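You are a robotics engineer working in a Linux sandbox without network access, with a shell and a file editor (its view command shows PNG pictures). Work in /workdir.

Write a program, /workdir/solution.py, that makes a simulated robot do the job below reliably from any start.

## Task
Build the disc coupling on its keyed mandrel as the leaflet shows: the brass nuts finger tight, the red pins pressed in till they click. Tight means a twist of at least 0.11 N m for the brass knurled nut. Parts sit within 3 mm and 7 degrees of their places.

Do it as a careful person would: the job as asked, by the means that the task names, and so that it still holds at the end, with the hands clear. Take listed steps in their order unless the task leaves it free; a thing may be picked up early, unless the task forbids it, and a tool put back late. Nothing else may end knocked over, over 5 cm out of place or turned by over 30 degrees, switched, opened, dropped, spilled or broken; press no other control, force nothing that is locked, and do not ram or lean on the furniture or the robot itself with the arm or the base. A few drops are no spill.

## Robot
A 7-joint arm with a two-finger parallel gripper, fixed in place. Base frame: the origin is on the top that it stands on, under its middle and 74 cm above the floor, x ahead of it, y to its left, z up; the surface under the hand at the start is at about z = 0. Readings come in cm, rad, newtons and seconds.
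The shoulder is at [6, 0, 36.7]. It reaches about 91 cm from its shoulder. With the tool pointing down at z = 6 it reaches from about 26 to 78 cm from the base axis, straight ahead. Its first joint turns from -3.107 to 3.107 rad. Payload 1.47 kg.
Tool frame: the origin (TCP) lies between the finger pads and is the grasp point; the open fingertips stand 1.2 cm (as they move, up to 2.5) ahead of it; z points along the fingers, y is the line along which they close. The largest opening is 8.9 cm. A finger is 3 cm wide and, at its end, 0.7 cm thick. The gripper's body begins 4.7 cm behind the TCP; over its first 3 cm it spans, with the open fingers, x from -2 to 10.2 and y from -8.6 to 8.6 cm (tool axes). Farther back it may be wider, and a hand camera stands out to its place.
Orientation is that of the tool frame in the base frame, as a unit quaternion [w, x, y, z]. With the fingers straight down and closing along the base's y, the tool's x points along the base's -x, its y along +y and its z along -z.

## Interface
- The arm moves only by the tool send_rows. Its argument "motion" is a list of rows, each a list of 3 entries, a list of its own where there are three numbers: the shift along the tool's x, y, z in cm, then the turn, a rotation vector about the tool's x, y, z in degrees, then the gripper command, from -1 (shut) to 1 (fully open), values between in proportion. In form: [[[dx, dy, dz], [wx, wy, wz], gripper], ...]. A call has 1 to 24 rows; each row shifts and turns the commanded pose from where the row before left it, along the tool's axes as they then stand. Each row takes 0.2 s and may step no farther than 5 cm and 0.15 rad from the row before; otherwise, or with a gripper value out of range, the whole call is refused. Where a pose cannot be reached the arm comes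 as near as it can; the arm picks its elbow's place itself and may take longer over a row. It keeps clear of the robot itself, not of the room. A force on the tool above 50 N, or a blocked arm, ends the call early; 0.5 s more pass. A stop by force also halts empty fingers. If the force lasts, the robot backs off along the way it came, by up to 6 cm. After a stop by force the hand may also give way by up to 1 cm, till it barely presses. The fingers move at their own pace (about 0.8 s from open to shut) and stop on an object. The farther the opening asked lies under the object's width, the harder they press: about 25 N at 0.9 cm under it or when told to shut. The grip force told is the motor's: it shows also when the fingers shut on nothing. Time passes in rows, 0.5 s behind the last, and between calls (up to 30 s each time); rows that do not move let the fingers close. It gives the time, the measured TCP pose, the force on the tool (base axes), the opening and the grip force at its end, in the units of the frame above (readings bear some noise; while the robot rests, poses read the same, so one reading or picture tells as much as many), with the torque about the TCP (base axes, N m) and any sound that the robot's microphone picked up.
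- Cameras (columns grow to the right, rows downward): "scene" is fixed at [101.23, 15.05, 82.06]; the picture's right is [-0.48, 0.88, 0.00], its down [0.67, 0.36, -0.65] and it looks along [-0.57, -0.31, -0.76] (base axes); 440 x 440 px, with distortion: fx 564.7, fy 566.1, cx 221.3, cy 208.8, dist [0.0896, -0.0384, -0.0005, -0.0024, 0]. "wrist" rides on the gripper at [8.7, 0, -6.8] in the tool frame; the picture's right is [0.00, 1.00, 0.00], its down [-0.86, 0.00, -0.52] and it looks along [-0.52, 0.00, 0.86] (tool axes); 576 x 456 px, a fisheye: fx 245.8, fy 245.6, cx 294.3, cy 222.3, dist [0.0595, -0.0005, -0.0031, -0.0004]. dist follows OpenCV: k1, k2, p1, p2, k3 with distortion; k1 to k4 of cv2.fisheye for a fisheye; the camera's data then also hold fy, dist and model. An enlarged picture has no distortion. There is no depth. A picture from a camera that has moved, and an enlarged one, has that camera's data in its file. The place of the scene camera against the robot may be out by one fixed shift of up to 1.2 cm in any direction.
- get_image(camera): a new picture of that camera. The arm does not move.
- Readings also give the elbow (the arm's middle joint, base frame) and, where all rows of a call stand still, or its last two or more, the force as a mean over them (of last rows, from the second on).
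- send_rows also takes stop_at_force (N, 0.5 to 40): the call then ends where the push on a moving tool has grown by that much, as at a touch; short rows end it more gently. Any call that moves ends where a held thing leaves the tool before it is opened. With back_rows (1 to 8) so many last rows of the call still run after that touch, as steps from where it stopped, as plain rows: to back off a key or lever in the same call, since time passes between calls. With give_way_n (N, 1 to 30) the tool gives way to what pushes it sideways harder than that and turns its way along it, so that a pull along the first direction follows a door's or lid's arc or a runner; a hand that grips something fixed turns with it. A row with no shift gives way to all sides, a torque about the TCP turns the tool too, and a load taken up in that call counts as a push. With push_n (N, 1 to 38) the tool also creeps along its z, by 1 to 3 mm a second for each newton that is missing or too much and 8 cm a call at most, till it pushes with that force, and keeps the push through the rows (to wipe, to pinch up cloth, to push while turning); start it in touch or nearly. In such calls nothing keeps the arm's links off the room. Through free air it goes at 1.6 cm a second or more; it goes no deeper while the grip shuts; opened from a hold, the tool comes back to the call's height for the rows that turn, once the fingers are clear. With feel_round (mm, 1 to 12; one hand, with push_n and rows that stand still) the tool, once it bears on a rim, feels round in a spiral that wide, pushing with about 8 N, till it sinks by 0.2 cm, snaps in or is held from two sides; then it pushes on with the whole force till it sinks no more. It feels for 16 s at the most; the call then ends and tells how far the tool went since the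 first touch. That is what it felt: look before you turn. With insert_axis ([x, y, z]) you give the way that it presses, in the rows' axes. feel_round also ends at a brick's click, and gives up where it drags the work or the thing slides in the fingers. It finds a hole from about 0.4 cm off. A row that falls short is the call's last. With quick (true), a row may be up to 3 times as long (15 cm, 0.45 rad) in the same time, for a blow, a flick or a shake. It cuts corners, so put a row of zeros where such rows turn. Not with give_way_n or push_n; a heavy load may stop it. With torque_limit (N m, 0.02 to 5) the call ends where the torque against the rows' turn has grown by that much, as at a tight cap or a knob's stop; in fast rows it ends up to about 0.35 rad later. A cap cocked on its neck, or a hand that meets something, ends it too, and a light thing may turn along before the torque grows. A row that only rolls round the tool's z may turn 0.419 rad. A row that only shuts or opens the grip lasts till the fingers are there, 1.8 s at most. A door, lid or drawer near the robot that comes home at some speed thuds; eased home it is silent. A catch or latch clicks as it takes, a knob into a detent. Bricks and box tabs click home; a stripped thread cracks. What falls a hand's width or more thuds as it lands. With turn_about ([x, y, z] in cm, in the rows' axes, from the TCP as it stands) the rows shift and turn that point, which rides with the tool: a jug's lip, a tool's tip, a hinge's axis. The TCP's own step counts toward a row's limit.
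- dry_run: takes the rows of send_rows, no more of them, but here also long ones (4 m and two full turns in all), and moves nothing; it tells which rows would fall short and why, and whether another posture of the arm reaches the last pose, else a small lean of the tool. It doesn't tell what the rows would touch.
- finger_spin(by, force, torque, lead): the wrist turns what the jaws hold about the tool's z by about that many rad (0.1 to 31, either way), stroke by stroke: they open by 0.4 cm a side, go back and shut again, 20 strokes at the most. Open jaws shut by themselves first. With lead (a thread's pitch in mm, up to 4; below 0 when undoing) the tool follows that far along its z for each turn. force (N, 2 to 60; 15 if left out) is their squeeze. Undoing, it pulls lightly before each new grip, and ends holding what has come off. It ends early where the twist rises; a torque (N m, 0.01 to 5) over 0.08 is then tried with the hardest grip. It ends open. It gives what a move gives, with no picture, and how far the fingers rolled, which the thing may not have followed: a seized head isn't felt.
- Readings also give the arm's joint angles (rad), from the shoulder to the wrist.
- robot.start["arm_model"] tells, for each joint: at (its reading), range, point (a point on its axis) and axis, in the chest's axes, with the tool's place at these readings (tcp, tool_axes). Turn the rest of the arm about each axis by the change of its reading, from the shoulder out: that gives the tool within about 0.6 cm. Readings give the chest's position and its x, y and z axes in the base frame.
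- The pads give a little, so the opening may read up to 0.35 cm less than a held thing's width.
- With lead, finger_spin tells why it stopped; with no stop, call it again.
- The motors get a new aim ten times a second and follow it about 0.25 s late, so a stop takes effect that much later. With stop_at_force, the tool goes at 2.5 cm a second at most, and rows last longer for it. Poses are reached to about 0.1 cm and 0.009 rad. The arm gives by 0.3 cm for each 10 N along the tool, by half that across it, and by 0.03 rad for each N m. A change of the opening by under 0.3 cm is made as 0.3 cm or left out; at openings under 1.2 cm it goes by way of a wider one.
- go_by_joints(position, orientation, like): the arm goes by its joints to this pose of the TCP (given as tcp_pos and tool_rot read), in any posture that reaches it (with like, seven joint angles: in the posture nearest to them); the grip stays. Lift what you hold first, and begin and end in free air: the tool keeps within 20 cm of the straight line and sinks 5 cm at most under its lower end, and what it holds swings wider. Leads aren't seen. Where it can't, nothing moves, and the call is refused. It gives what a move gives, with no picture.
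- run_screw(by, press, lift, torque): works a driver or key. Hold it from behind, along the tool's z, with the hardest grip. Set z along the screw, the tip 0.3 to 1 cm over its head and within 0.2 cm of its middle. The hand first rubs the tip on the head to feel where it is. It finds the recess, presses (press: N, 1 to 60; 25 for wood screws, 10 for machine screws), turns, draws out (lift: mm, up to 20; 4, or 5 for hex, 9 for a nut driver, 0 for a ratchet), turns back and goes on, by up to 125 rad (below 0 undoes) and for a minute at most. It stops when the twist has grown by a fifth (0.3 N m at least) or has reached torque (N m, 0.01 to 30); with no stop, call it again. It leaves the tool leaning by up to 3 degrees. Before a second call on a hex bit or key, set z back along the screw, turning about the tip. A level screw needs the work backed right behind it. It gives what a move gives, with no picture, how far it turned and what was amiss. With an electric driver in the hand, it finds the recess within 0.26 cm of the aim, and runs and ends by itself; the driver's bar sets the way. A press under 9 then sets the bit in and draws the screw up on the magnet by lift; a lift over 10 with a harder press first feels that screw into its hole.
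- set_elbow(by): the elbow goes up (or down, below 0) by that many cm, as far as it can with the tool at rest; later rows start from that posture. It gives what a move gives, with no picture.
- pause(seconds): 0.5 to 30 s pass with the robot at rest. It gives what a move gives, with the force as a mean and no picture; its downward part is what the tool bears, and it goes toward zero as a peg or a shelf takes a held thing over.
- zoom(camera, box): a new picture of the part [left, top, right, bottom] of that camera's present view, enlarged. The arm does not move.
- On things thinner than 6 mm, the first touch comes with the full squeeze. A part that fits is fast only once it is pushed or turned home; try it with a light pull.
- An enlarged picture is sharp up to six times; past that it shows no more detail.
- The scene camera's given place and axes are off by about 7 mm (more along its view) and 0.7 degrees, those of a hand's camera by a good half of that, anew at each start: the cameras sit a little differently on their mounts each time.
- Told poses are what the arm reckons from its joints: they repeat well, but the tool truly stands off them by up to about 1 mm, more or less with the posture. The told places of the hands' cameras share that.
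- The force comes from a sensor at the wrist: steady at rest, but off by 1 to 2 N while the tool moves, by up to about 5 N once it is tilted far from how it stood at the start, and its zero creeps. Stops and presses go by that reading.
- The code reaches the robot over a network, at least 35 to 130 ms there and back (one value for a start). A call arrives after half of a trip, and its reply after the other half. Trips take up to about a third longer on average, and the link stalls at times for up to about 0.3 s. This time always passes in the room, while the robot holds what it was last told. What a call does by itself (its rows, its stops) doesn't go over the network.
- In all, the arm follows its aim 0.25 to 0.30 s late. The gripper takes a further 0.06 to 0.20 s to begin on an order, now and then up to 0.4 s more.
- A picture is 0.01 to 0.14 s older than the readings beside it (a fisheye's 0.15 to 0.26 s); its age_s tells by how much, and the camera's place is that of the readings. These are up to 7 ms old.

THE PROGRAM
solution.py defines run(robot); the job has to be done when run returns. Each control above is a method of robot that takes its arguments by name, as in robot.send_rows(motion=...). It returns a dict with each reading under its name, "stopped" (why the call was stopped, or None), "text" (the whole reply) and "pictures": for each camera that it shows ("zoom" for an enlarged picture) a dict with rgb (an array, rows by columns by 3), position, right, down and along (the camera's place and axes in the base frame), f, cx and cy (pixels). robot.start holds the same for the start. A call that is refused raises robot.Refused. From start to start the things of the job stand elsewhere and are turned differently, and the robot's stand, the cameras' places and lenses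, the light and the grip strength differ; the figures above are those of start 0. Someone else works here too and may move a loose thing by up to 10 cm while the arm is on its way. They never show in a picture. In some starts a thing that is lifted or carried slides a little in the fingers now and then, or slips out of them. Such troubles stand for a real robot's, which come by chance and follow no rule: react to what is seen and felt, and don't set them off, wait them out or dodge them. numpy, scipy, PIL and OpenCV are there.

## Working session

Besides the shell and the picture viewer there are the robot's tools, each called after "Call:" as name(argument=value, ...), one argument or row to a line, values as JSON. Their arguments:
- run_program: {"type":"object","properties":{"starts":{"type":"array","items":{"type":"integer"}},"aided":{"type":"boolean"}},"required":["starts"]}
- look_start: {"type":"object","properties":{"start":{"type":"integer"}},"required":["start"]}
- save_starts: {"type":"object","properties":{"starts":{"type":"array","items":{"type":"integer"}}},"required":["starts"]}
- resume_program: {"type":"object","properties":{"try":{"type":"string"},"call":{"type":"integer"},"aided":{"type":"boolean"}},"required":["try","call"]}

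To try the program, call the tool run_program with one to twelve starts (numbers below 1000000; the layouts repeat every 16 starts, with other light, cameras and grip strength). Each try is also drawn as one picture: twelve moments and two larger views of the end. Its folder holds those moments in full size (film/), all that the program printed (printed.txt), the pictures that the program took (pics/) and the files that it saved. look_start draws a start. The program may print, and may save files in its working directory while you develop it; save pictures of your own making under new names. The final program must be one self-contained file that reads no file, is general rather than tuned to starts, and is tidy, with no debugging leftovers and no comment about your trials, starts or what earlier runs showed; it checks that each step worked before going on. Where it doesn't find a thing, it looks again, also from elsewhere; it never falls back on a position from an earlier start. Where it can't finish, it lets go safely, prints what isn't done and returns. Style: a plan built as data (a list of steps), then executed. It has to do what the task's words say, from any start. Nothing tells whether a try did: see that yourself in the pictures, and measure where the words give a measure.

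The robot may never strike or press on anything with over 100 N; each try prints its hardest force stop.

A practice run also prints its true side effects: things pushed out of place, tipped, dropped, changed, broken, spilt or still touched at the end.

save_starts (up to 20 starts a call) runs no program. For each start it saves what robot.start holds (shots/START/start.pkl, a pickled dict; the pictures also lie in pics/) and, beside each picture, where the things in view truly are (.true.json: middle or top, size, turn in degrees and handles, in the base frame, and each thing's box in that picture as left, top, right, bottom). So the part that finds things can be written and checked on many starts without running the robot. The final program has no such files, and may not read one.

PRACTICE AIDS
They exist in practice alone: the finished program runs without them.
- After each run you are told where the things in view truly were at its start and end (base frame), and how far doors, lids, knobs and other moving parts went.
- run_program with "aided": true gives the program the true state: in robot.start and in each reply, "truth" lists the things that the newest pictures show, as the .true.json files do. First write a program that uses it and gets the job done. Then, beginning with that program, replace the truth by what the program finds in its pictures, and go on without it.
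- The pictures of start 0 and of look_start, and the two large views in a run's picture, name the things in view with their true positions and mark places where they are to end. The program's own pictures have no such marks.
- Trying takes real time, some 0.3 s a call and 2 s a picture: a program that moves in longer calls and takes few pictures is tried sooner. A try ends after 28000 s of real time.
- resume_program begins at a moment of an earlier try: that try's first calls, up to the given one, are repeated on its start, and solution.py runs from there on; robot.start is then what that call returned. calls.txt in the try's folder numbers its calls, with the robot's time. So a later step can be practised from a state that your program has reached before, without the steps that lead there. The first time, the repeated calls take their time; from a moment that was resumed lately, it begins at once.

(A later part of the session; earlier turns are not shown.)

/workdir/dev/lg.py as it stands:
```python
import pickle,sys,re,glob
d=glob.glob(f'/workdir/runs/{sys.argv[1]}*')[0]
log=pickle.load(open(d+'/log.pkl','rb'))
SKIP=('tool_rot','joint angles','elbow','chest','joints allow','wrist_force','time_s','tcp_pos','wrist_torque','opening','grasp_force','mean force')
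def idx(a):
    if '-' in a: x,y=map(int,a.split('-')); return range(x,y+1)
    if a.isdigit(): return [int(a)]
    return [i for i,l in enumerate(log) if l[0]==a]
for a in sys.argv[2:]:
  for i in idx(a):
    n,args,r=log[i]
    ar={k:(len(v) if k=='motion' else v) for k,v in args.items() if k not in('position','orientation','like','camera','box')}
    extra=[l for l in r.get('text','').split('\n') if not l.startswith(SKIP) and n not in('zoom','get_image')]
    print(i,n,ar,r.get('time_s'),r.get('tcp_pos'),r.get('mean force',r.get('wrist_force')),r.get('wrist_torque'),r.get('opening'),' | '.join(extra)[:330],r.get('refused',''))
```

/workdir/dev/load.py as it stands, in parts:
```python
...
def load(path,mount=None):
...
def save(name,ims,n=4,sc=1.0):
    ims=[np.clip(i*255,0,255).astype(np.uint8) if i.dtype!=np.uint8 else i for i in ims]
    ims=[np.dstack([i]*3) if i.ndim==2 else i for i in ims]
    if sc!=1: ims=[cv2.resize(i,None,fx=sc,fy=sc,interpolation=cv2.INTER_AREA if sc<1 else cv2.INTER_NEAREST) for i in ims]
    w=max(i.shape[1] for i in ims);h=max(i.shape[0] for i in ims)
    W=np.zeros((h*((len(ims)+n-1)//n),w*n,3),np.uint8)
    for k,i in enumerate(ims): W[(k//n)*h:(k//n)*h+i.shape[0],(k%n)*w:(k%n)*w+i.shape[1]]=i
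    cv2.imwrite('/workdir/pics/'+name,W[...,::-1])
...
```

Call:
resume_program(
  try="011_start9",
  call=266,
  aided=true,
)

```text
start 9: the program ran to its end; ended at 545 s after 64 calls; force stops 0; side effects: none; picture: runs/013_start9/film.png
truly, at the start (base frame, cm): studded hub middle [65.4, -7.9, 2.5], turned 74.0 degrees; bushed flex ring middle [45.3, -27.9, 0.7], turned -145.0 degrees; drilled hub middle [33.4, 1.0, 1.4], turned 134.0 degrees; spacer bush middle [33.0, 10.0, 0.5], turned 42.0 degrees; spacer bush middle [40.3, 6.5, 0.5], turned 95.0 degrees; spacer bush middle [25.4, -6.2, 0.5], turned -31.0 degrees; brass knurled nut middle [38.6, -21.6, 0.8], turned -152.0 degrees; red drive pin middle [32.4, -17.4, 0.7], turned 81.0 degrees; brass knurled nut middle [56.5, -46.0, 0.8], turned -6.0 degrees; red drive pin middle [47.4, -7.1, 0.7], turned -105.0 degrees; brass knurled nut middle [53.5, -6.3, 0.8], turned 122.0 degrees; red drive pin middle [21.0, 15.9, 0.7], turned -118.0 degrees; leaflet middle [17.0, -40.3, 13.3], turned 139.0 degrees; nut block middle [55.7, -31.3, 0.5], turned 135.0 degrees; cylinder barrel middle [63.1, -38.7, 3.2], turned 135.0 degrees
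truly, at the end (base frame, cm): studded hub middle [39.9, -13.3, 3.5], turned 139.0 degrees; bushed flex ring middle [40.5, -12.6, 5.4], turned -101.0 degrees; drilled hub middle [33.4, 1.0, 1.4], turned 134.0 degrees; brass knurled nut middle [38.6, -21.6, 0.8], turned -152.0 degrees; red drive pin middle [32.4, -17.4, 0.7], turned 81.0 degrees; brass knurled nut middle [56.5, -46.0, 0.8], turned -6.0 degrees; red drive pin middle [47.4, -7.1, 0.7], turned -105.0 degrees; brass knurled nut middle [38.0, -15.5, 5.9], turned 155.0 degrees; red drive pin middle [21.0, 15.9, 0.7], turned -118.0 degrees; nut block middle [55.7, -31.3, 0.5], turned 135.0 degrees; pin block middle [21.7, 2.6, 1.2], turned 135.0 degrees; leaflet middle [17.0, -40.3, 13.3], turned 139.0 degrees; cylinder barrel middle [63.1, -38.7, 3.2], turned 135.0 degrees; front cap middle [71.7, -42.2, 1.6], turned 123.0 degrees; blue wiper ring middle [65.2, -49.3, 0.5], turned -45.0 degrees
[ 37.96 -15.16   8.72] [([37.8, -15.2, 6.5], 166.0)]
{'by': 18, 'lead': 1.0} 60.3 [37.65, -15.06, 8.48] 17.994 7 strokes: 7 None [([37.6, -15.1, 6.2], -137.0)]
probe 0.2 [ 37.96 -15.2    8.17] 21.0 0.0 [-3. -1.  0.] 1.56 [([37.8, -15.3, 6.2], -134.0)] 0.10:-0.01 0.20:0.01 0.31:0.01 [([37.9, -15.3, 6.2], -152.0)]
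{'by': 12, 'lead': 1.0} 48.3 [37.66, -15.1, 8.06] 12.008 6 strokes: 6 None [([37.6, -15.1, 6.0], -120.0)]
{'by': 31, 'force': 15, 'torque': 0.16, 'lead': 1.0} 37.5 [37.7, -15.07, 7.82] 8.029 5 stopped: it turns too hard, or None [([37.6, -15.0, 5.9], 149.0)]
probe 0.2 [ 37.66 -15.25   7.94] 21.1 -0.1 [ 2. -1.  2.] 1.56 [([37.5, -15.0, 5.9], 149.0)] 0.10:0.06 0.21:0.03 0.31:0.02 0.42:0.02 0.52:0.05 0.63:0.04 0.74:0.02 0.84:0.03 [([37.5, -15.0, 5.9], 146.0)]
probe 0.2 [ 38.01 -15.95   8.76] 20.9 0.05 [-8. -5.  2.] 1.61 [([37.7, -15.1, 6.0], 148.0)] 0.10:0.08 0.12:0.08 0.13:0.07 0.14:0.07 0.17:0.03 0.18:0.03 0.19:0.03 0.20:0.04 [([38.1, -15.5, 5.9], 156.0)]
probe 0.35 [ 37.89 -16.07   8.59] 21.3 0.0 [-5. -1.  1.] 1.61 [([38.1, -15.5, 5.9], 156.0)] 0.00:0.08 0.01:0.06 0.02:0.07 0.03:0.05 0.03:0.06 0.04:0.03 0.05:0.02 0.06:0.00 [([38.0, -15.6, 5.9], 156.0)]
cpu 0.8 calls 65
```

```bash
cd /workdir/dev && python lg.py 013 finger_spin | cut -c1-600; python - <<'E'
import pickle,glob
for d in sorted(glob.glob('/workdir/runs/00[4-9]*')):
    try: log=pickle.load(open(d+'/log.pkl','rb'))
    except: continue
    g=[r['grasp_force'] for n,a,r in log if r.get('grasp_force',0)>5]
    if g: print(d,max(g))
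log=pickle.load(open('/workdir/runs/011_start9/log.pkl','rb'))
print([(r['opening'],r['grasp_force']) for n,a,r in log if n=='pause' and r.get('grasp_force',0)>5][::3])
E
```

```text
3 finger_spin {'by': 18, 'lead': 1.0} 394.6 [37.65, -15.06, 8.48] [-0.36, -0.09, 0.42] [-0.01, -0.03, 0.0] 2.52 fingers rolled: 17.994 | strokes: 7 
15 finger_spin {'by': 12, 'lead': 1.0} 453.0 [37.66, -15.1, 8.06] [-0.48, -0.07, 0.33] [0.01, -0.04, 0.01] 2.47 fingers rolled: 12.008 | strokes: 6 
18 finger_spin {'by': 31, 'force': 15, 'torque': 0.16, 'lead': 1.0} 491.6 [37.7, -15.07, 7.82] [-0.58, 0.05, 0.38] [-0.03, -0.09, 0.01] 2.47 fingers rolled: 8.029 | strokes: 5 | stopped: it turns too hard, or the strokes slip, at about 0.15 N m Traceback (most recent call last):
  File "<stdin>", line 5, in <module>
ValueError: too many values to unpack (expected 3)
```

```bash
cd /workdir/dev && cat > k14.py <<'E'
from load import *
log,shots,truth,m=load('/workdir/runs/011_start9')
S={z.index:z for z in shots}
ims=[(np.clip(S[i].rgb[130:450,150:430],0,1)**.55) for i in (257,291,324,156,192)]
save('diag.png',ims,5,1.25)
E
python k14.py
```

```text
(no output)
```

View /workdir/pics/diag.png

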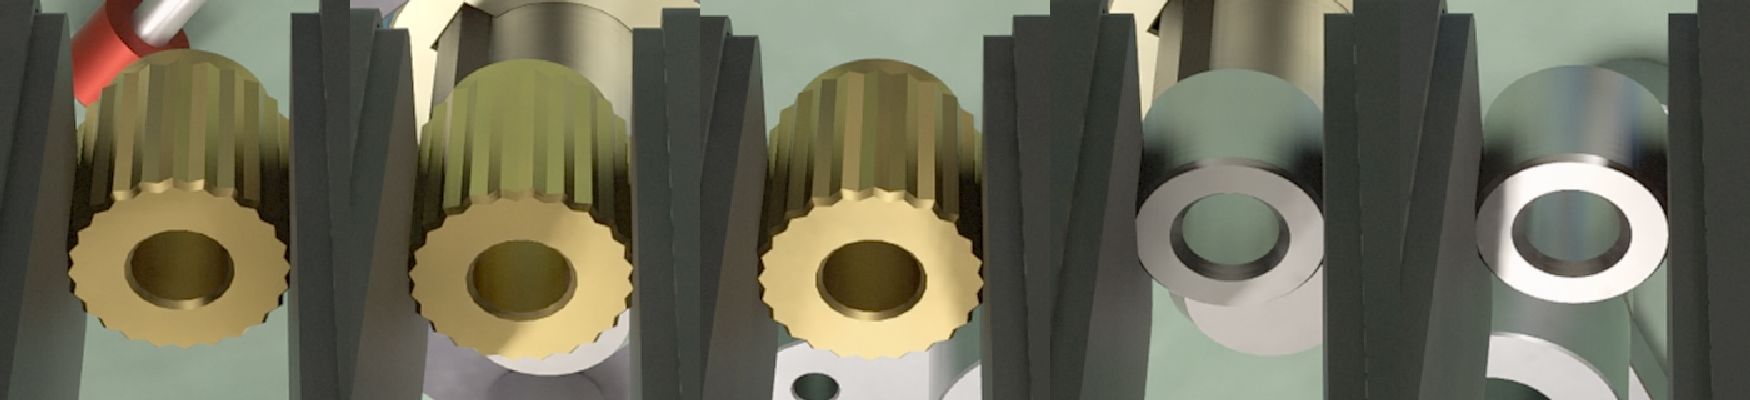

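```bash
cd /workdir; ls; ls src dev runs; wc -l src/*; cat src/a_geometry.py src/b_shapes.py
```

```text
dev
mont.py
pics
runs
shots
solution.py
src
start0
dev:
bench0.pkl
bench1.pkl
bench10.pkl
bench11.pkl
bench12.pkl
bench13.pkl
bench14.pkl
bench15.pkl
bench2.pkl
bench3.pkl
bench4.pkl
bench5.pkl
bench6.pkl
bench7.pkl
bench8.pkl
bench9.pkl
cal.pkl
core.py
harness.py
k1.py
k10.py
k11.py
k12.py
k13.py
k14.py
k2.py
k3.py
k4.py
k5.py
k6.py
k7.py
k8.py
k9.py
kin0.py
lg.py
lib0.py
load.py
m1.py
m2.py
meas.py
mk.sh
prof
t1.py
t2.py
t3.py
t4.py
t5.py

runs:
002_start1
003_start4
004_start4
005_start4
006_start4
007_start4
007_start6
008_start0
008_start1
008_start2
008_start3
008_start5
008_start7
008_start8
009_start10
009_start11
009_start12
009_start13
009_start14
009_start15
009_start9
010_start11
011_start9
012_start9
013_start9

src:
a_geometry.py
b_shapes.py
c_vision.py
d_arm.py
e_bench.py
f_plan.py
g_builder.py
   98 src/a_geometry.py
  253 src/b_shapes.py
  271 src/c_vision.py
  176 src/d_arm.py
  316 src/e_bench.py
  265 src/f_plan.py
  458 src/g_builder.py
 1837 total
"""Builds the disc coupling on its keyed mandrel.

The hand camera surveys the bench and is calibrated on the mandrel's plate.  Each part is
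then located by fitting its known outline to enlarged pictures: on the bench, in the
fingers, and again once it is in place.  Lengths are in cm, angles in rad, and a pose is a
4 x 4 matrix.
"""
from collections import Counter, namedtuple
from contextlib import suppress
from functools import lru_cache
from itertools import islice, product

import cv2
import numpy as np
from scipy.spatial.transform import Rotation

DEG = np.pi / 180
THIRD = 2 * np.pi / 3
UP = np.array([0.0, 0.0, 1.0])


class Setback(Exception):
    """An action did not work out; the step may be tried again."""


# ---------------------------------------------------------------- geometry

def frame(position=(0, 0, 0), rotation=np.eye(3)):
    pose = np.eye(4)
    pose[:3, :3], pose[:3, 3] = rotation, position
    return pose


def shift(x=0.0, y=0.0, z=0.0):
    return frame((x, y, z))


def turn(x=0.0, y=0.0, z=0.0):
    return frame(rotation=Rotation.from_rotvec([x, y, z]).as_matrix())


def twist(step):
    """The pose for three shifts followed by a rotation vector."""
    return frame(step[:3], Rotation.from_rotvec(step[3:]).as_matrix())


def untwist(pose):
    return np.concatenate([pose[:3, 3], Rotation.from_matrix(pose[:3, :3]).as_rotvec()])


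def inverse(pose):
    return frame(-pose[:3, 3] @ pose[:3, :3], pose[:3, :3].T)


def between(first, second, share):
    return first @ twist(share * untwist(inverse(first) @ second))


def apply(pose, points):
    return np.asarray(points, float) @ pose[:3, :3].T + pose[:3, 3]


def raised(pose, height):
    return shift(z=height) @ pose


def yaw_of(pose):
    return np.arctan2(pose[1, 0], pose[0, 0])


def levelled(pose):
    """The pose stood upright on the bench."""
    return shift(*pose[:2, 3]) @ turn(z=yaw_of(pose))


def wrap(angle, period=2 * np.pi):
    return (angle + period / 2) % period - period / 2


def polar(radius, angle):
    return radius * np.cos(angle), radius * np.sin(angle)


def gap(first, second):
    """Horizontal distance between two poses."""
    return float(np.hypot(*(first[:2, 3] - second[:2, 3])))


def lean_between(first, second):
    """Angle between the z axes of two poses."""
    return float(np.arccos(np.clip(first[:3, 2] @ second[:3, 2], -1, 1)))


def hand_down(heading, tilt=0.0):
    """Fingers down with the camera towards `heading`; a positive tilt lifts the camera."""
    return turn(z=heading) @ turn(x=np.pi) @ turn(y=tilt)


# ---------------------------------------------------------------- shapes of things

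BOLT_CIRCLE = 3.8
PLATE_TOP, MANDREL_TOP = 1.0, 7.4
HUB_HEIGHT, FLANGE, STUD_TOP = 2.8, 0.9, 4.9
BUSH_HEIGHT, NUT_HEIGHT, RING_THICKNESS, RING_HEIGHT = 1.0, 1.6, 0.3, 1.3
PIN_SHANK, PIN_LENGTH = 2.0, 3.2
STAND_TOP, COLUMN_RADIUS, COLUMN_TOP, TALLEST = 10.0, 6.5, 42.0, 27.5
KEY_SIDE = [k * THIRD for k in range(3)]
STUD_SIDE = [np.pi + k * THIRD for k in range(3)]


def disc(radius, cx=0.0, cy=0.0):
    return lambda x, y: np.hypot(x - cx, y - cy) - radius


def slab(x0, x1, y0, y1):
    return lambda x, y: np.maximum(np.maximum(x0 - x, x - x1), np.maximum(y0 - y, y - y1))


def arm_half_width(x):
    return 1.0 + 0.124 * (BOLT_CIRCLE - x)


def spider(first_arm):
    """Signed distance to a hub's three-armed flange."""
    def distance(x, y):
        radius = np.hypot(x, y)
        along, across = polar(radius, wrap(np.arctan2(y, x) - first_arm, THIRD))
        arm = np.where(along < BOLT_CIRCLE, abs(across) - arm_half_width(along),
                       np.hypot(along - BOLT_CIRCLE, across) - 0.98)
        return np.minimum(arm, radius - 1.9)
    return distance


def ring_radius(angle):
    return np.interp(abs(wrap(angle, np.pi / 3)) / DEG, [0, 3, 6, 9, 12, 15, 18, 21, 24, 30],
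                     [4.7, 4.67, 4.57, 4.42, 4.23, 4.1, 4.01, 3.93, 3.89, 3.88])


def ring_blank(x, y):
    radius = np.hypot(x, y)
    return np.maximum(radius - ring_radius(np.arctan2(y, x)), 2.4 - radius)


def curve(points):
    """Edge samples (point and tangent) midway between successive points."""
    points = np.asarray(points, float)
    steps = np.diff(points, axis=0)
    return np.hstack([points[:-1] + steps / 2, steps / np.linalg.norm(steps, axis=1)[:, None]])


def line(start, end, count):
    return curve(np.linspace(start, end, count + 1))


def arc(radius, z, count, centre=(0, 0), start=0.0, end=2 * np.pi):
    angle = start + (end - start) * (np.arange(count) + 0.5) / count
    x, y = polar(radius, angle)
    return np.column_stack([x + centre[0], y + centre[1], np.full(count, z),
                            -np.sin(angle), np.cos(angle), np.zeros(count)])


def moved(pose, edges):
    return np.hstack([apply(pose, edges[:, :3]), edges[:, 3:] @ pose[:3, :3].T])


def spider_edges(arms, z):
    one = np.vstack([arc(0.98, z, 12, (BOLT_CIRCLE, 0), -1.35, 1.35)]
                    + [line((1.7, side * arm_half_width(1.7), z), (BOLT_CIRCLE, side, z), 9)
                       for side in (-1, 1)])
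    return np.vstack([moved(turn(z=angle), one) for angle in arms])


class Shape:
    """Upright prisms (outline, bottom, top) with the edges that pictures show of them.

    `rims` are fixed edges; `barrels` (x, y, radius, bottom, top) are cylinders whose
    outline depends on where the camera is.
    """

    def __init__(self, solids, rims=(), barrels=(), extent=5.3):
        self.solids, self.barrels, self.extent = solids, barrels, extent
        self.rims = np.vstack(rims) if len(rims) else np.zeros((0, 6))
        self._skin = None

    def edges(self, eye):
        found = [self.rims]
        for x, y, radius, bottom, top in self.barrels:
            towards = np.arctan2(eye[1] - y, eye[0] - x)
            spread = np.arccos(min(1.0, radius / max(np.hypot(eye[0] - x, eye[1] - y), 1e-6)))
            for side in (-1, 1):
                dx, dy = polar(radius, towards + side * spread)
                found.append(line((x + dx, y + dy, bottom), (x + dx, y + dy, top),
                                  int(np.clip(7 * (top - bottom), 4, 14))))
        return np.vstack(found)

    def hides(self, points, eye, margin):
        """Which points the shape, grown by `margin`, hides from the eye (all in its frame)."""
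        rays = eye - points
        rise = np.where(abs(rays[:, 2]) < 1e-6, 1e-6, rays[:, 2])
        hidden = np.zeros(len(points), bool)
        for outline, bottom, top in self.solids:
            ends = np.array([bottom - margin - points[:, 2], top + margin - points[:, 2]]) / rise
            near, far = np.clip(np.sort(ends, axis=0), 0, 1)
            along = near[:, None] + (far - near)[:, None] * np.linspace(0, 1, 24) ** 1.6
            distance = outline(points[:, :1] + along * rays[:, :1],
                               points[:, 1:2] + along * rays[:, 1:2])
            hidden |= (far > near) & (distance.min(axis=1) < margin)
        return hidden

    def covers(self, point, margin):
        """Whether a point lies over or under the shape, grown by `margin`."""
        return any(outline(point[0], point[1]) < margin for outline, _, _ in self.solids)

    @property
    def skin(self):
        """Points that cover the surface."""
        if self._skin is None:
            x, y = np.meshgrid(*[np.arange(-self.extent, self.extent, 0.14)] * 2)
            points = []
            for outline, bottom, top in self.solids:
                distance = outline(x, y)
                for z in np.linspace(bottom, top, int((top - bottom) / 0.14) + 2):
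                    keep = (distance < 0.06) & ((distance > -0.1) | (z in (bottom, top)))
                    points.append(np.column_stack([x[keep], y[keep], np.full(keep.sum(), z)]))
            self._skin = np.vstack(points)
        return self._skin


def make_mandrel():
    corners = [(4.8, -5.2), (4.8, 5.2), (-4.8, 5.2), (-4.8, -5.2)]
    bolts = list(product((-3.7, 3.7), (-4.1, 4.1)))
    sides = [line((*corners[k - 1], PLATE_TOP), (*corners[k], PLATE_TOP), 30)[1:-1]
             for k in range(4)]
    return Shape(
        [(slab(-4.8, 4.8, -5.2, 5.2), 0, PLATE_TOP), (disc(1.0), PLATE_TOP, MANDREL_TOP - 0.27),
         (disc(0.8), PLATE_TOP, MANDREL_TOP),
         (slab(0, 1.3, -0.3, 0.3), PLATE_TOP, MANDREL_TOP - 0.3)]
        + [(disc(0.62, *bolt), PLATE_TOP, PLATE_TOP + 0.7) for bolt in bolts],
        sides + [arc(0.88, PLATE_TOP + 0.13, 20, bolt) for bolt in bolts]
        + [arc(0.8, MANDREL_TOP, 32), arc(1.0, MANDREL_TOP - 0.27, 32)])


def make_studded_hub():
    studs = [polar(BOLT_CIRCLE, angle) for angle in STUD_SIDE]
    return Shape(
        [(disc(1.9), 0, HUB_HEIGHT), (spider(np.pi), HUB_HEIGHT - FLANGE, HUB_HEIGHT)]
        + [(disc(0.3, *stud), HUB_HEIGHT, STUD_TOP - 0.1) for stud in studs],
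        [spider_edges(STUD_SIDE, HUB_HEIGHT), arc(1.03, HUB_HEIGHT, 30, start=0.45, end=5.83)]
        + [arc(1.91, HUB_HEIGHT, 4, start=a - 0.25, end=a + 0.25) for a in KEY_SIDE]
        + [arc(0.205, STUD_TOP, 10, stud) for stud in studs],
        [(*stud, 0.3, HUB_HEIGHT + 0.3, STUD_TOP - 0.2) for stud in studs])


def make_drilled_hub():
    return Shape(
        [(disc(1.9), 0, HUB_HEIGHT), (spider(0), 0, FLANGE)],
        [spider_edges(KEY_SIDE, FLANGE), arc(1.03, HUB_HEIGHT, 30, start=0.45, end=5.83),
         arc(1.89, HUB_HEIGHT, 48)]
        + [arc(0.33, FLANGE, 14, polar(BOLT_CIRCLE, angle)) for angle in KEY_SIDE],
        [(0, 0, 1.9, FLANGE + 0.3, HUB_HEIGHT - 0.1)])


def make_ring():
    bushes = [polar(BOLT_CIRCLE, angle) for angle in KEY_SIDE]
    angle = np.linspace(0, 2 * np.pi, 121)
    outline = curve(np.column_stack([*polar(ring_radius(angle), angle), np.zeros(121)]))
    return Shape(
        [(ring_blank, 0, RING_THICKNESS)]
        + [(disc(0.7, *bush), 0, RING_HEIGHT) for bush in bushes],
        [moved(shift(z=z), edges) for z in (0, RING_THICKNESS)
         for edges in (outline, arc(2.4, 0, 44))]
        + [arc(0.335, RING_THICKNESS, 14, polar(BOLT_CIRCLE, a)) for a in STUD_SIDE]
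        + [arc(0.685, RING_HEIGHT, 24, bush) for bush in bushes]
        + [arc(0.33, RING_HEIGHT - 0.07, 12, bush) for bush in bushes])


def make_sleeve(radius, height, bore):
    return Shape([(disc(radius), 0, height)],
                 [arc(radius - 0.015, height, 40), arc(bore, height - 0.06, 20),
                  arc(radius - 0.015, 0, 28), arc(bore, 0.06, 20)],
                 [(0, 0, radius, 0.1, height - 0.1)], extent=0.9)


def make_pin():
    """The tip is at the origin and the head is up."""
    return Shape([(disc(0.3), 0.35, PIN_SHANK), (disc(0.7), PIN_SHANK, PIN_LENGTH - 0.1),
                  (disc(0.6), PIN_SHANK, PIN_LENGTH), (disc(0.17), 0, 0.35)],
                 [arc(0.7, PIN_SHANK, 40), arc(0.7, PIN_LENGTH - 0.1, 28),
                  arc(0.6, PIN_LENGTH, 28), arc(0.17, 0, 12)],
                 [(0, 0, 0.3, 0.4, PIN_SHANK - 0.05),
                  (0, 0, 0.7, PIN_SHANK + 0.05, PIN_LENGTH - 0.15)], extent=0.8)


def make_block(height):
    corners = [(2, -5.8, height), (2, 5.8, height), (-2, 5.8, height), (-2, -5.8, height)]
    return Shape([(slab(-2, 2, -5.8, 5.8), 0, height)],
                 [line(corners[k - 1], corners[k], 36 if k % 2 else 14) for k in range(4)],
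                 extent=6.3)


SHAPES = {"nut block": make_block(1.0), "pin block": make_block(2.4),
          "mandrel": make_mandrel(), "studded hub": make_studded_hub(),
          "drilled hub": make_drilled_hub(), "flex ring": make_ring(),
          "spacer bush": make_sleeve(0.7, BUSH_HEIGHT, 0.33),
          "brass nut": make_sleeve(0.785, NUT_HEIGHT, 0.31), "red pin": make_pin()}

STAND = Shape([(slab(-16, 13.6, -13, 22), 6, STAND_TOP)], extent=22.5)
MAX_OPENING, FINGER_HALF_WIDTH = 8.9, 1.52


def tip_depth(opening):
    """How far the fingertips stand ahead of the TCP."""
    return float(np.interp(opening, [0, 1.5, 2.2, 3, 4, 5.5, 6.8, 7.5, 8.9],
                           [2.4, 2.48, 2.5, 2.47, 2.4, 2.16, 1.89, 1.71, 1.2]))


def hand_boxes(opening):
    """Boxes (x0, x1, y0, y1, z0, z1) in the tool frame: eight of the fingers, then the rest."""
    tip, half = tip_depth(opening), opening / 2
    finger = [(FINGER_HALF_WIDTH, 0, 0.7, 4, 0), (1.05, 0.7, 1.35, 4, 0.9),
              (1.45, 0.3, 2.2, 6.5, 3.7), (1.0, 2.2, min(5.3, 8.7 - half), 9, 5.4)]
    boxes = [(-wide, wide, *sorted((side * (half + inner), side * (half + outer))),
              tip - back, tip - front)
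             for wide, inner, outer, back, front in finger for side in (-1, 1)]
    return boxes + [(-2.3, 3.0, -5.1, 5.1, -9, -4.7), (-3.8, 3.8, -5, 5, -22, -9),
                    (-5.6, -3.2, -1.8, 1.8, -12, -8.3), (7.6, 11, -1.6, 1.6, -10, -6.6),
                    (3.8, 7.6, -0.6, 0.6, -12.5, -9)]


def hand_shape(opening):
    return Shape([(slab(*box[:4]), *box[4:]) for box in hand_boxes(opening)[:9]])


@lru_cache
def hand_points(opening):
    """Points on the surface of the fingers, and on that of the rest of the hand."""
    clouds = []
    for index, box in enumerate(hand_boxes(opening)):
        spacing = 0.3 if index < 4 else 1.0
        axes = [np.linspace(low, high, int((high - low) / spacing) + 2)
                for low, high in zip(box[::2], box[1::2])]
        points = np.stack(np.meshgrid(*axes), axis=-1).reshape(-1, 3)
        clouds.append(points[((points == box[::2]) | (points == box[1::2])).any(axis=1)])
    return np.vstack(clouds[:4]), np.vstack(clouds[4:])


def hand_cloud(opening):
    fingers, rest = hand_points(round(opening, 1))
    return np.vstack([fingers[::7], rest])
```

```bash
cd /workdir; cat src/c_vision.py
```

```text
# ---------------------------------------------------------------- pictures

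Body = namedtuple("Body", "shape pose")
Fit = namedtuple("Fit", "pose quality")


def sample(image, pixels):
    """The image's values at an array of (column, row) places."""
    flat = np.asarray(pixels, np.float32).reshape(-1, 2)
    padded = np.zeros((-(-len(flat) // 512) * 512 or 512, 2), np.float32)
    padded[:len(flat)] = flat
    values = cv2.remap(image, padded.reshape(-1, 512, 2), None, cv2.INTER_LINEAR,
                       borderMode=cv2.BORDER_REPLICATE)
    return values.reshape(len(padded), -1)[:len(flat)].reshape(pixels.shape[:-1] + image.shape[2:])


def chroma(rgb):
    """Red against green and blue against green, whatever the brightness."""
    return (rgb[..., ::2] - rgb[..., 1:2]) / (rgb.sum(axis=-1, keepdims=True) + 0.06)


def edge_features(rgb):
    return np.dstack([(rgb.mean(axis=2) + 0.02) ** 0.6, 1.2 * chroma(rgb)]).astype(np.float32)


def edge_field(features, floor):
    """Edge strength (0 to 1) times the cosine and sine of twice the gradient's angle."""
    dx, dy = (cv2.Sobel(features, cv2.CV_32F, *order, scale=1 / 8) for order in ((1, 0), (0, 1)))
    xx, yy, xy = (dx * dx).sum(axis=2), (dy * dy).sum(axis=2), (dx * dy).sum(axis=2)
    return np.dstack([xx - yy, 2 * xy]) / (xx + yy + floor ** 2)[..., None]


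class Mount:
    """By how much a camera truly stands off its told pose."""

    def __init__(self):
        self.error = np.eye(4)


class Shot:
    """A picture with its camera and the bodies that block its view, such as the hand."""

    def __init__(self, picture, mount, hand=None):
        self.lens = {key: value for key, value in picture.items() if key != "rgb"}
        self.rgb = np.asarray(picture["rgb"], np.float32) / 255
        axes = np.column_stack([picture["right"], picture["down"], picture["along"]])
        self.told = frame(picture["position"], Rotation.from_matrix(axes).as_matrix())
        self.mount, self.hand, self.blockers = mount, hand, [hand] if hand else []
        self.smooth = cv2.GaussianBlur(self.rgb, (0, 0), 0.8)
        self.features = edge_features(self.smooth)

    @property
    def pose(self):
        return self.told @ self.mount.error

    @property
    def eye(self):
        return self.pose[:3, 3]

    def project(self, points, camera=None):
        local = apply(inverse(self.pose if camera is None else camera), points)
        lens, flat, depth = self.lens, local[..., :2], local[..., 2:]
        if lens.get("model") == "fisheye":
            radius = np.linalg.norm(flat, axis=-1, keepdims=True) + 1e-9
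            angle = np.minimum(np.arctan2(radius, depth), 1.5)
            flat = flat * angle * np.polyval([*lens["dist"][::-1], 1], angle ** 2) / radius
        else:
            flat = flat / np.maximum(depth, 1e-3)
            if lens.get("model") == "radial":
                square = np.minimum((flat ** 2).sum(axis=-1, keepdims=True), 1.0)
                flat = flat * (1 + square * (lens["dist"][0] + square * lens["dist"][1]))
        return flat * [lens["f"], lens.get("fy", lens["f"])] + [lens["cx"], lens["cy"]]

    def contains(self, pixels, border=3):
        height, width = self.rgb.shape[:2]
        inside = ((pixels > border) & (pixels < [width - 1 - border, height - 1 - border]))
        inside = inside.all(axis=-1)
        if self.lens.get("model") == "fisheye":
            centre = [self.lens["cx"], self.lens["cy"]]
            inside &= np.linalg.norm(pixels - centre, axis=-1) < 1.05 * self.lens["f"]
        return inside

    def scale(self, point):
        """Pixels per cm at a point."""
        local = apply(inverse(self.pose), point)
        fisheye = self.lens.get("model") == "fisheye"
        return self.lens["f"] / max(np.linalg.norm(local) if fisheye else local[2], 1.0)

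    def sees(self, points, others=()):
        seen = self.contains(self.project(points))
        for shape, pose in [*others, *self.blockers]:
            back = inverse(pose)
            seen &= ~shape.hides(apply(back, points), apply(back, self.eye), 0.03)
        return seen

    def visible_edges(self, body, others=()):
        """The body's edge samples, in its own frame, that nothing hides."""
        eye = apply(inverse(body.pose), self.eye)
        edges = body.shape.edges(eye)
        edges = edges[~body.shape.hides(edges[:, :3], eye, -0.03)]
        return edges[self.sees(apply(body.pose, edges[:, :3]), others)]

    def outline(self, edges):
        """Where edge samples fall in the picture, and their normals there."""
        pixels = self.project(edges[..., :3])
        along = self.project(edges[..., :3] + 0.01 * edges[..., 3:]) - pixels
        along /= np.linalg.norm(along, axis=-1, keepdims=True) + 1e-12
        return pixels, along[..., ::-1] * [1, -1]

    def nearest_edges(self, pixels, normals, reach):
        """Offset along each normal to the most likely edge, and that edge's contrast."""
        steps = np.arange(-reach - 2, reach + 3)
        places = pixels[:, None] + steps[:, None] * normals[:, None]
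        beside = (normals[:, ::-1] * [1, -1])[:, None]
        profile = sum(sample(self.features, places + k * beside) for k in (-1.5, 0, 1.5)) / 3
        slope = np.linalg.norm(profile[:, 2:] - profile[:, :-2], axis=-1)
        before, middle, after = slope[:, :-2], slope[:, 1:-1], slope[:, 2:]
        peaks = (middle >= before) & (middle >= after)
        merit = peaks * np.sqrt(middle) * np.exp(-1.4 * (steps[2:-2] / reach) ** 2)
        best = np.arange(len(pixels)), merit.argmax(axis=1)
        bend = np.minimum(before[best] - 2 * middle[best] + after[best], -1e-6)
        offset = steps[2:-2][best[1]] + np.clip(0.5 * (before[best] - after[best]) / bend, -1, 1)
        return offset, middle[best] * peaks[best]


Match = namedtuple("Match", "shot points targets normals weights scale")


def match_edges(body, shot, others, reach):
    """Pairs the body's visible edge samples with edges up to `reach` cm from them."""
    edges = shot.visible_edges(body, others)
    scale = shot.scale(body.pose[:3, 3])
    pixels, normals = shot.outline(moved(body.pose, edges))
    offset, contrast = shot.nearest_edges(pixels, normals, max(3, int(reach * scale)))
    return Match(shot, edges[:, :3], pixels + offset[:, None] * normals, normals,
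                 np.clip((contrast - 0.012) / 0.04, 0, 1), scale)


def misses(match, pose, camera=None):
    """How far, in pixels, the samples lie from their edges."""
    pixels = match.shot.project(apply(pose, match.points), camera)
    return ((pixels - match.targets) * match.normals).sum(axis=1)


def support(matches, pose):
    """The share of the edge samples that lie on a clear edge."""
    hits = np.concatenate([(abs(misses(m, pose)) < max(1.0, 0.03 * m.scale)) * m.weights
                           for m in matches])
    return float(hits.sum() / max(len(hits), 25))


def robust_step(residuals, weights, noise, value, spread):
    """Re-weighted least squares about `value`, whose prior is zero give or take `spread`."""
    base = residuals(value)
    slopes = np.column_stack([(residuals(value + step) - base) / 1e-4
                              for step in 1e-4 * np.eye(len(value))])
    change = np.zeros(len(value))
    for _ in range(5):
        trust = weights / (1 + ((base + slopes @ change) / noise) ** 2) / (4 * noise) ** 2
        weighted = slopes.T * trust
        change = np.linalg.solve(weighted @ slopes + np.diag(spread ** -2.0),
                                 -weighted @ base - value / spread ** 2)
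    return value + change


def refine(body, shots, spread, others=(), pivot=None, start=None, reach=0.2):
    """Fits a body's pose to pictures.

    The pose may differ from `body.pose` by about `spread`: shifts along and turns about the
    axes of the frame `pivot`.  The search begins at `start`.
    """
    pivot = frame(body.pose[:3, 3]) if pivot is None else pivot
    spread, rest = np.asarray(spread, float), inverse(pivot) @ body.pose

    def pose_at(value):
        return pivot @ twist(value) @ rest

    value = np.zeros(6) if start is None else untwist(inverse(pivot) @ start @ inverse(rest))
    for span in np.geomspace(reach, 0.05, 5):
        matches = [match_edges(Body(body.shape, pose_at(value)), s, others, span) for s in shots]
        noise = np.concatenate([np.full(len(m.points), max(0.5, span * m.scale / 5))
                                for m in matches])
        value = robust_step(lambda v: np.concatenate([misses(m, pose_at(v)) for m in matches]),
                            np.concatenate([m.weights for m in matches]), noise, value, spread)
    return Fit(pose_at(value), support(matches, pose_at(value)))


def best_guesses(body, shot, pivot, ranges, others=(), count=4):
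    """Tries a grid of poses about `pivot` and returns the best, unlike each other.

    `ranges` maps an axis (0 to 2 shifts, 3 to 5 turns) to its half range and step.
    """
    axes = [np.arange(-int(half / step + 0.5), int(half / step + 0.5) + 1) * step
            for half, step in (ranges.get(axis, (0, 1)) for axis in range(6))]
    steps = np.array([ranges.get(axis, (0, 1))[1] for axis in range(6)])
    edges = shot.visible_edges(body, others)
    if len(edges) < 10:
        return [body.pose]
    rest = inverse(pivot) @ body.pose
    edges = moved(rest, edges[::len(edges) // 160 + 1])
    blur = max(0.7, 0.5 * min(ranges[a][1] for a in ranges if a < 3) * shot.scale(pivot[:3, 3]))
    field = cv2.GaussianBlur(edge_field(shot.features, 0.012), (0, 0), blur)
    shifts = np.array(list(product(*axes[:3])))
    values, scores = [], []
    for rotation in product(*axes[3:]):
        turned = moved(pivot @ turn(*rotation), edges)
        normals = shot.outline(turned)[1]
        wanted = np.column_stack([normals[:, 0] ** 2 - normals[:, 1] ** 2, 2 * normals.prod(1)])
        pixels = shot.project(turned[:, :3] + (shifts @ pivot[:3, :3].T)[:, None])
        scores.append((sample(field, pixels) * wanted).sum(axis=2).mean(axis=1))
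        values.append(np.hstack([shifts, np.tile(rotation, (len(shifts), 1))]))
    values, scores, guesses = np.vstack(values), np.concatenate(scores), []
    for _ in range(count):
        value = values[scores.argmax()]
        guesses.append(pivot @ twist(value) @ rest)
        scores[(abs(values - value) / steps).max(axis=1) < 1.5] = -1
    return guesses


def locate(body, shots, ranges, spread, others=(), pivot=None):
    """A coarse search in the first picture, then the best fit to all of them."""
    pivot = frame(body.pose[:3, 3]) if pivot is None else pivot
    fits = [refine(body, shots, spread, others, pivot, guess, reach=1.3 * ranges[0][1] + 0.02)
            for guess in best_guesses(body, shots[0], pivot, ranges, others)]
    return max(fits, key=lambda fit: fit.quality)


def locate_plate(plate, shot, reach):
    ranges = {0: (reach, 0.25), 1: (reach, 0.25), 2: (1.5, 0.5), 5: (4 * reach * DEG, 2.5 * DEG)}
    return locate(Body(SHAPES["mandrel"], plate), [shot], ranges, [3, 3, 2, 0.02, 0.02, 1])


def calibrate(mount, plate, shots):
    """Fits the camera's mounting error and the plate's place together to several views."""
    shape = SHAPES["mandrel"]
    spread = np.array([0.5] * 3 + [0.01] * 3 + [5, 5, 0.005, 1e-3, 1e-3, 1])
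    fits = [(shot, locate_plate(plate, shot, 1.5)) for shot in shots]
    views = [(shot, fit.pose) for shot, fit in fits if fit.quality > 0.5]
    if len(views) < 2:
        raise Setback("the mandrel's plate is not in clear view")
    value = np.concatenate([untwist(mount.error), np.zeros(6)])

    def residuals(v):
        return np.concatenate([misses(m, plate @ twist(v[6:]), m.shot.told @ twist(v[:6]))
                               for m in matches])

    matches = [match_edges(Body(shape, pose), shot, (), 0.06) for shot, pose in views]
    for noise in (20, 5, 1.5, 0.8, 0.6, 0.6):
        value = robust_step(residuals, np.concatenate([m.weights for m in matches]), noise,
                            value, spread)
        mount.error, pose = twist(value[:6]), plate @ twist(value[6:])
        if noise < 1:
            matches = [match_edges(Body(shape, pose), shot, (), 0.1) for shot, _ in views]
    return Fit(levelled(pose), support(matches, pose))


def brightness(shots, points, others=()):
    """Median brightness of those of the points that the pictures show; None if too few."""
    values = np.concatenate([sample(shot.smooth, shot.project(points)).mean(axis=1)
                             [shot.sees(points, others)] for shot in shots])
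    return float(np.median(values)) if len(values) >= 3 else None


def turn_to_key(plate, shots):
    """The plate's pose, of two like ones, that has the black key on its x axis."""
    key = [(1.15, 0, z) for z in np.arange(2, 7, 0.5)]
    post = Body(Shape([(disc(0.95), 0, MANDREL_TOP)]), plate)
    return min((plate, plate @ turn(z=np.pi)),
               key=lambda pose: brightness(shots, apply(pose, key), [post]) or 1)
```

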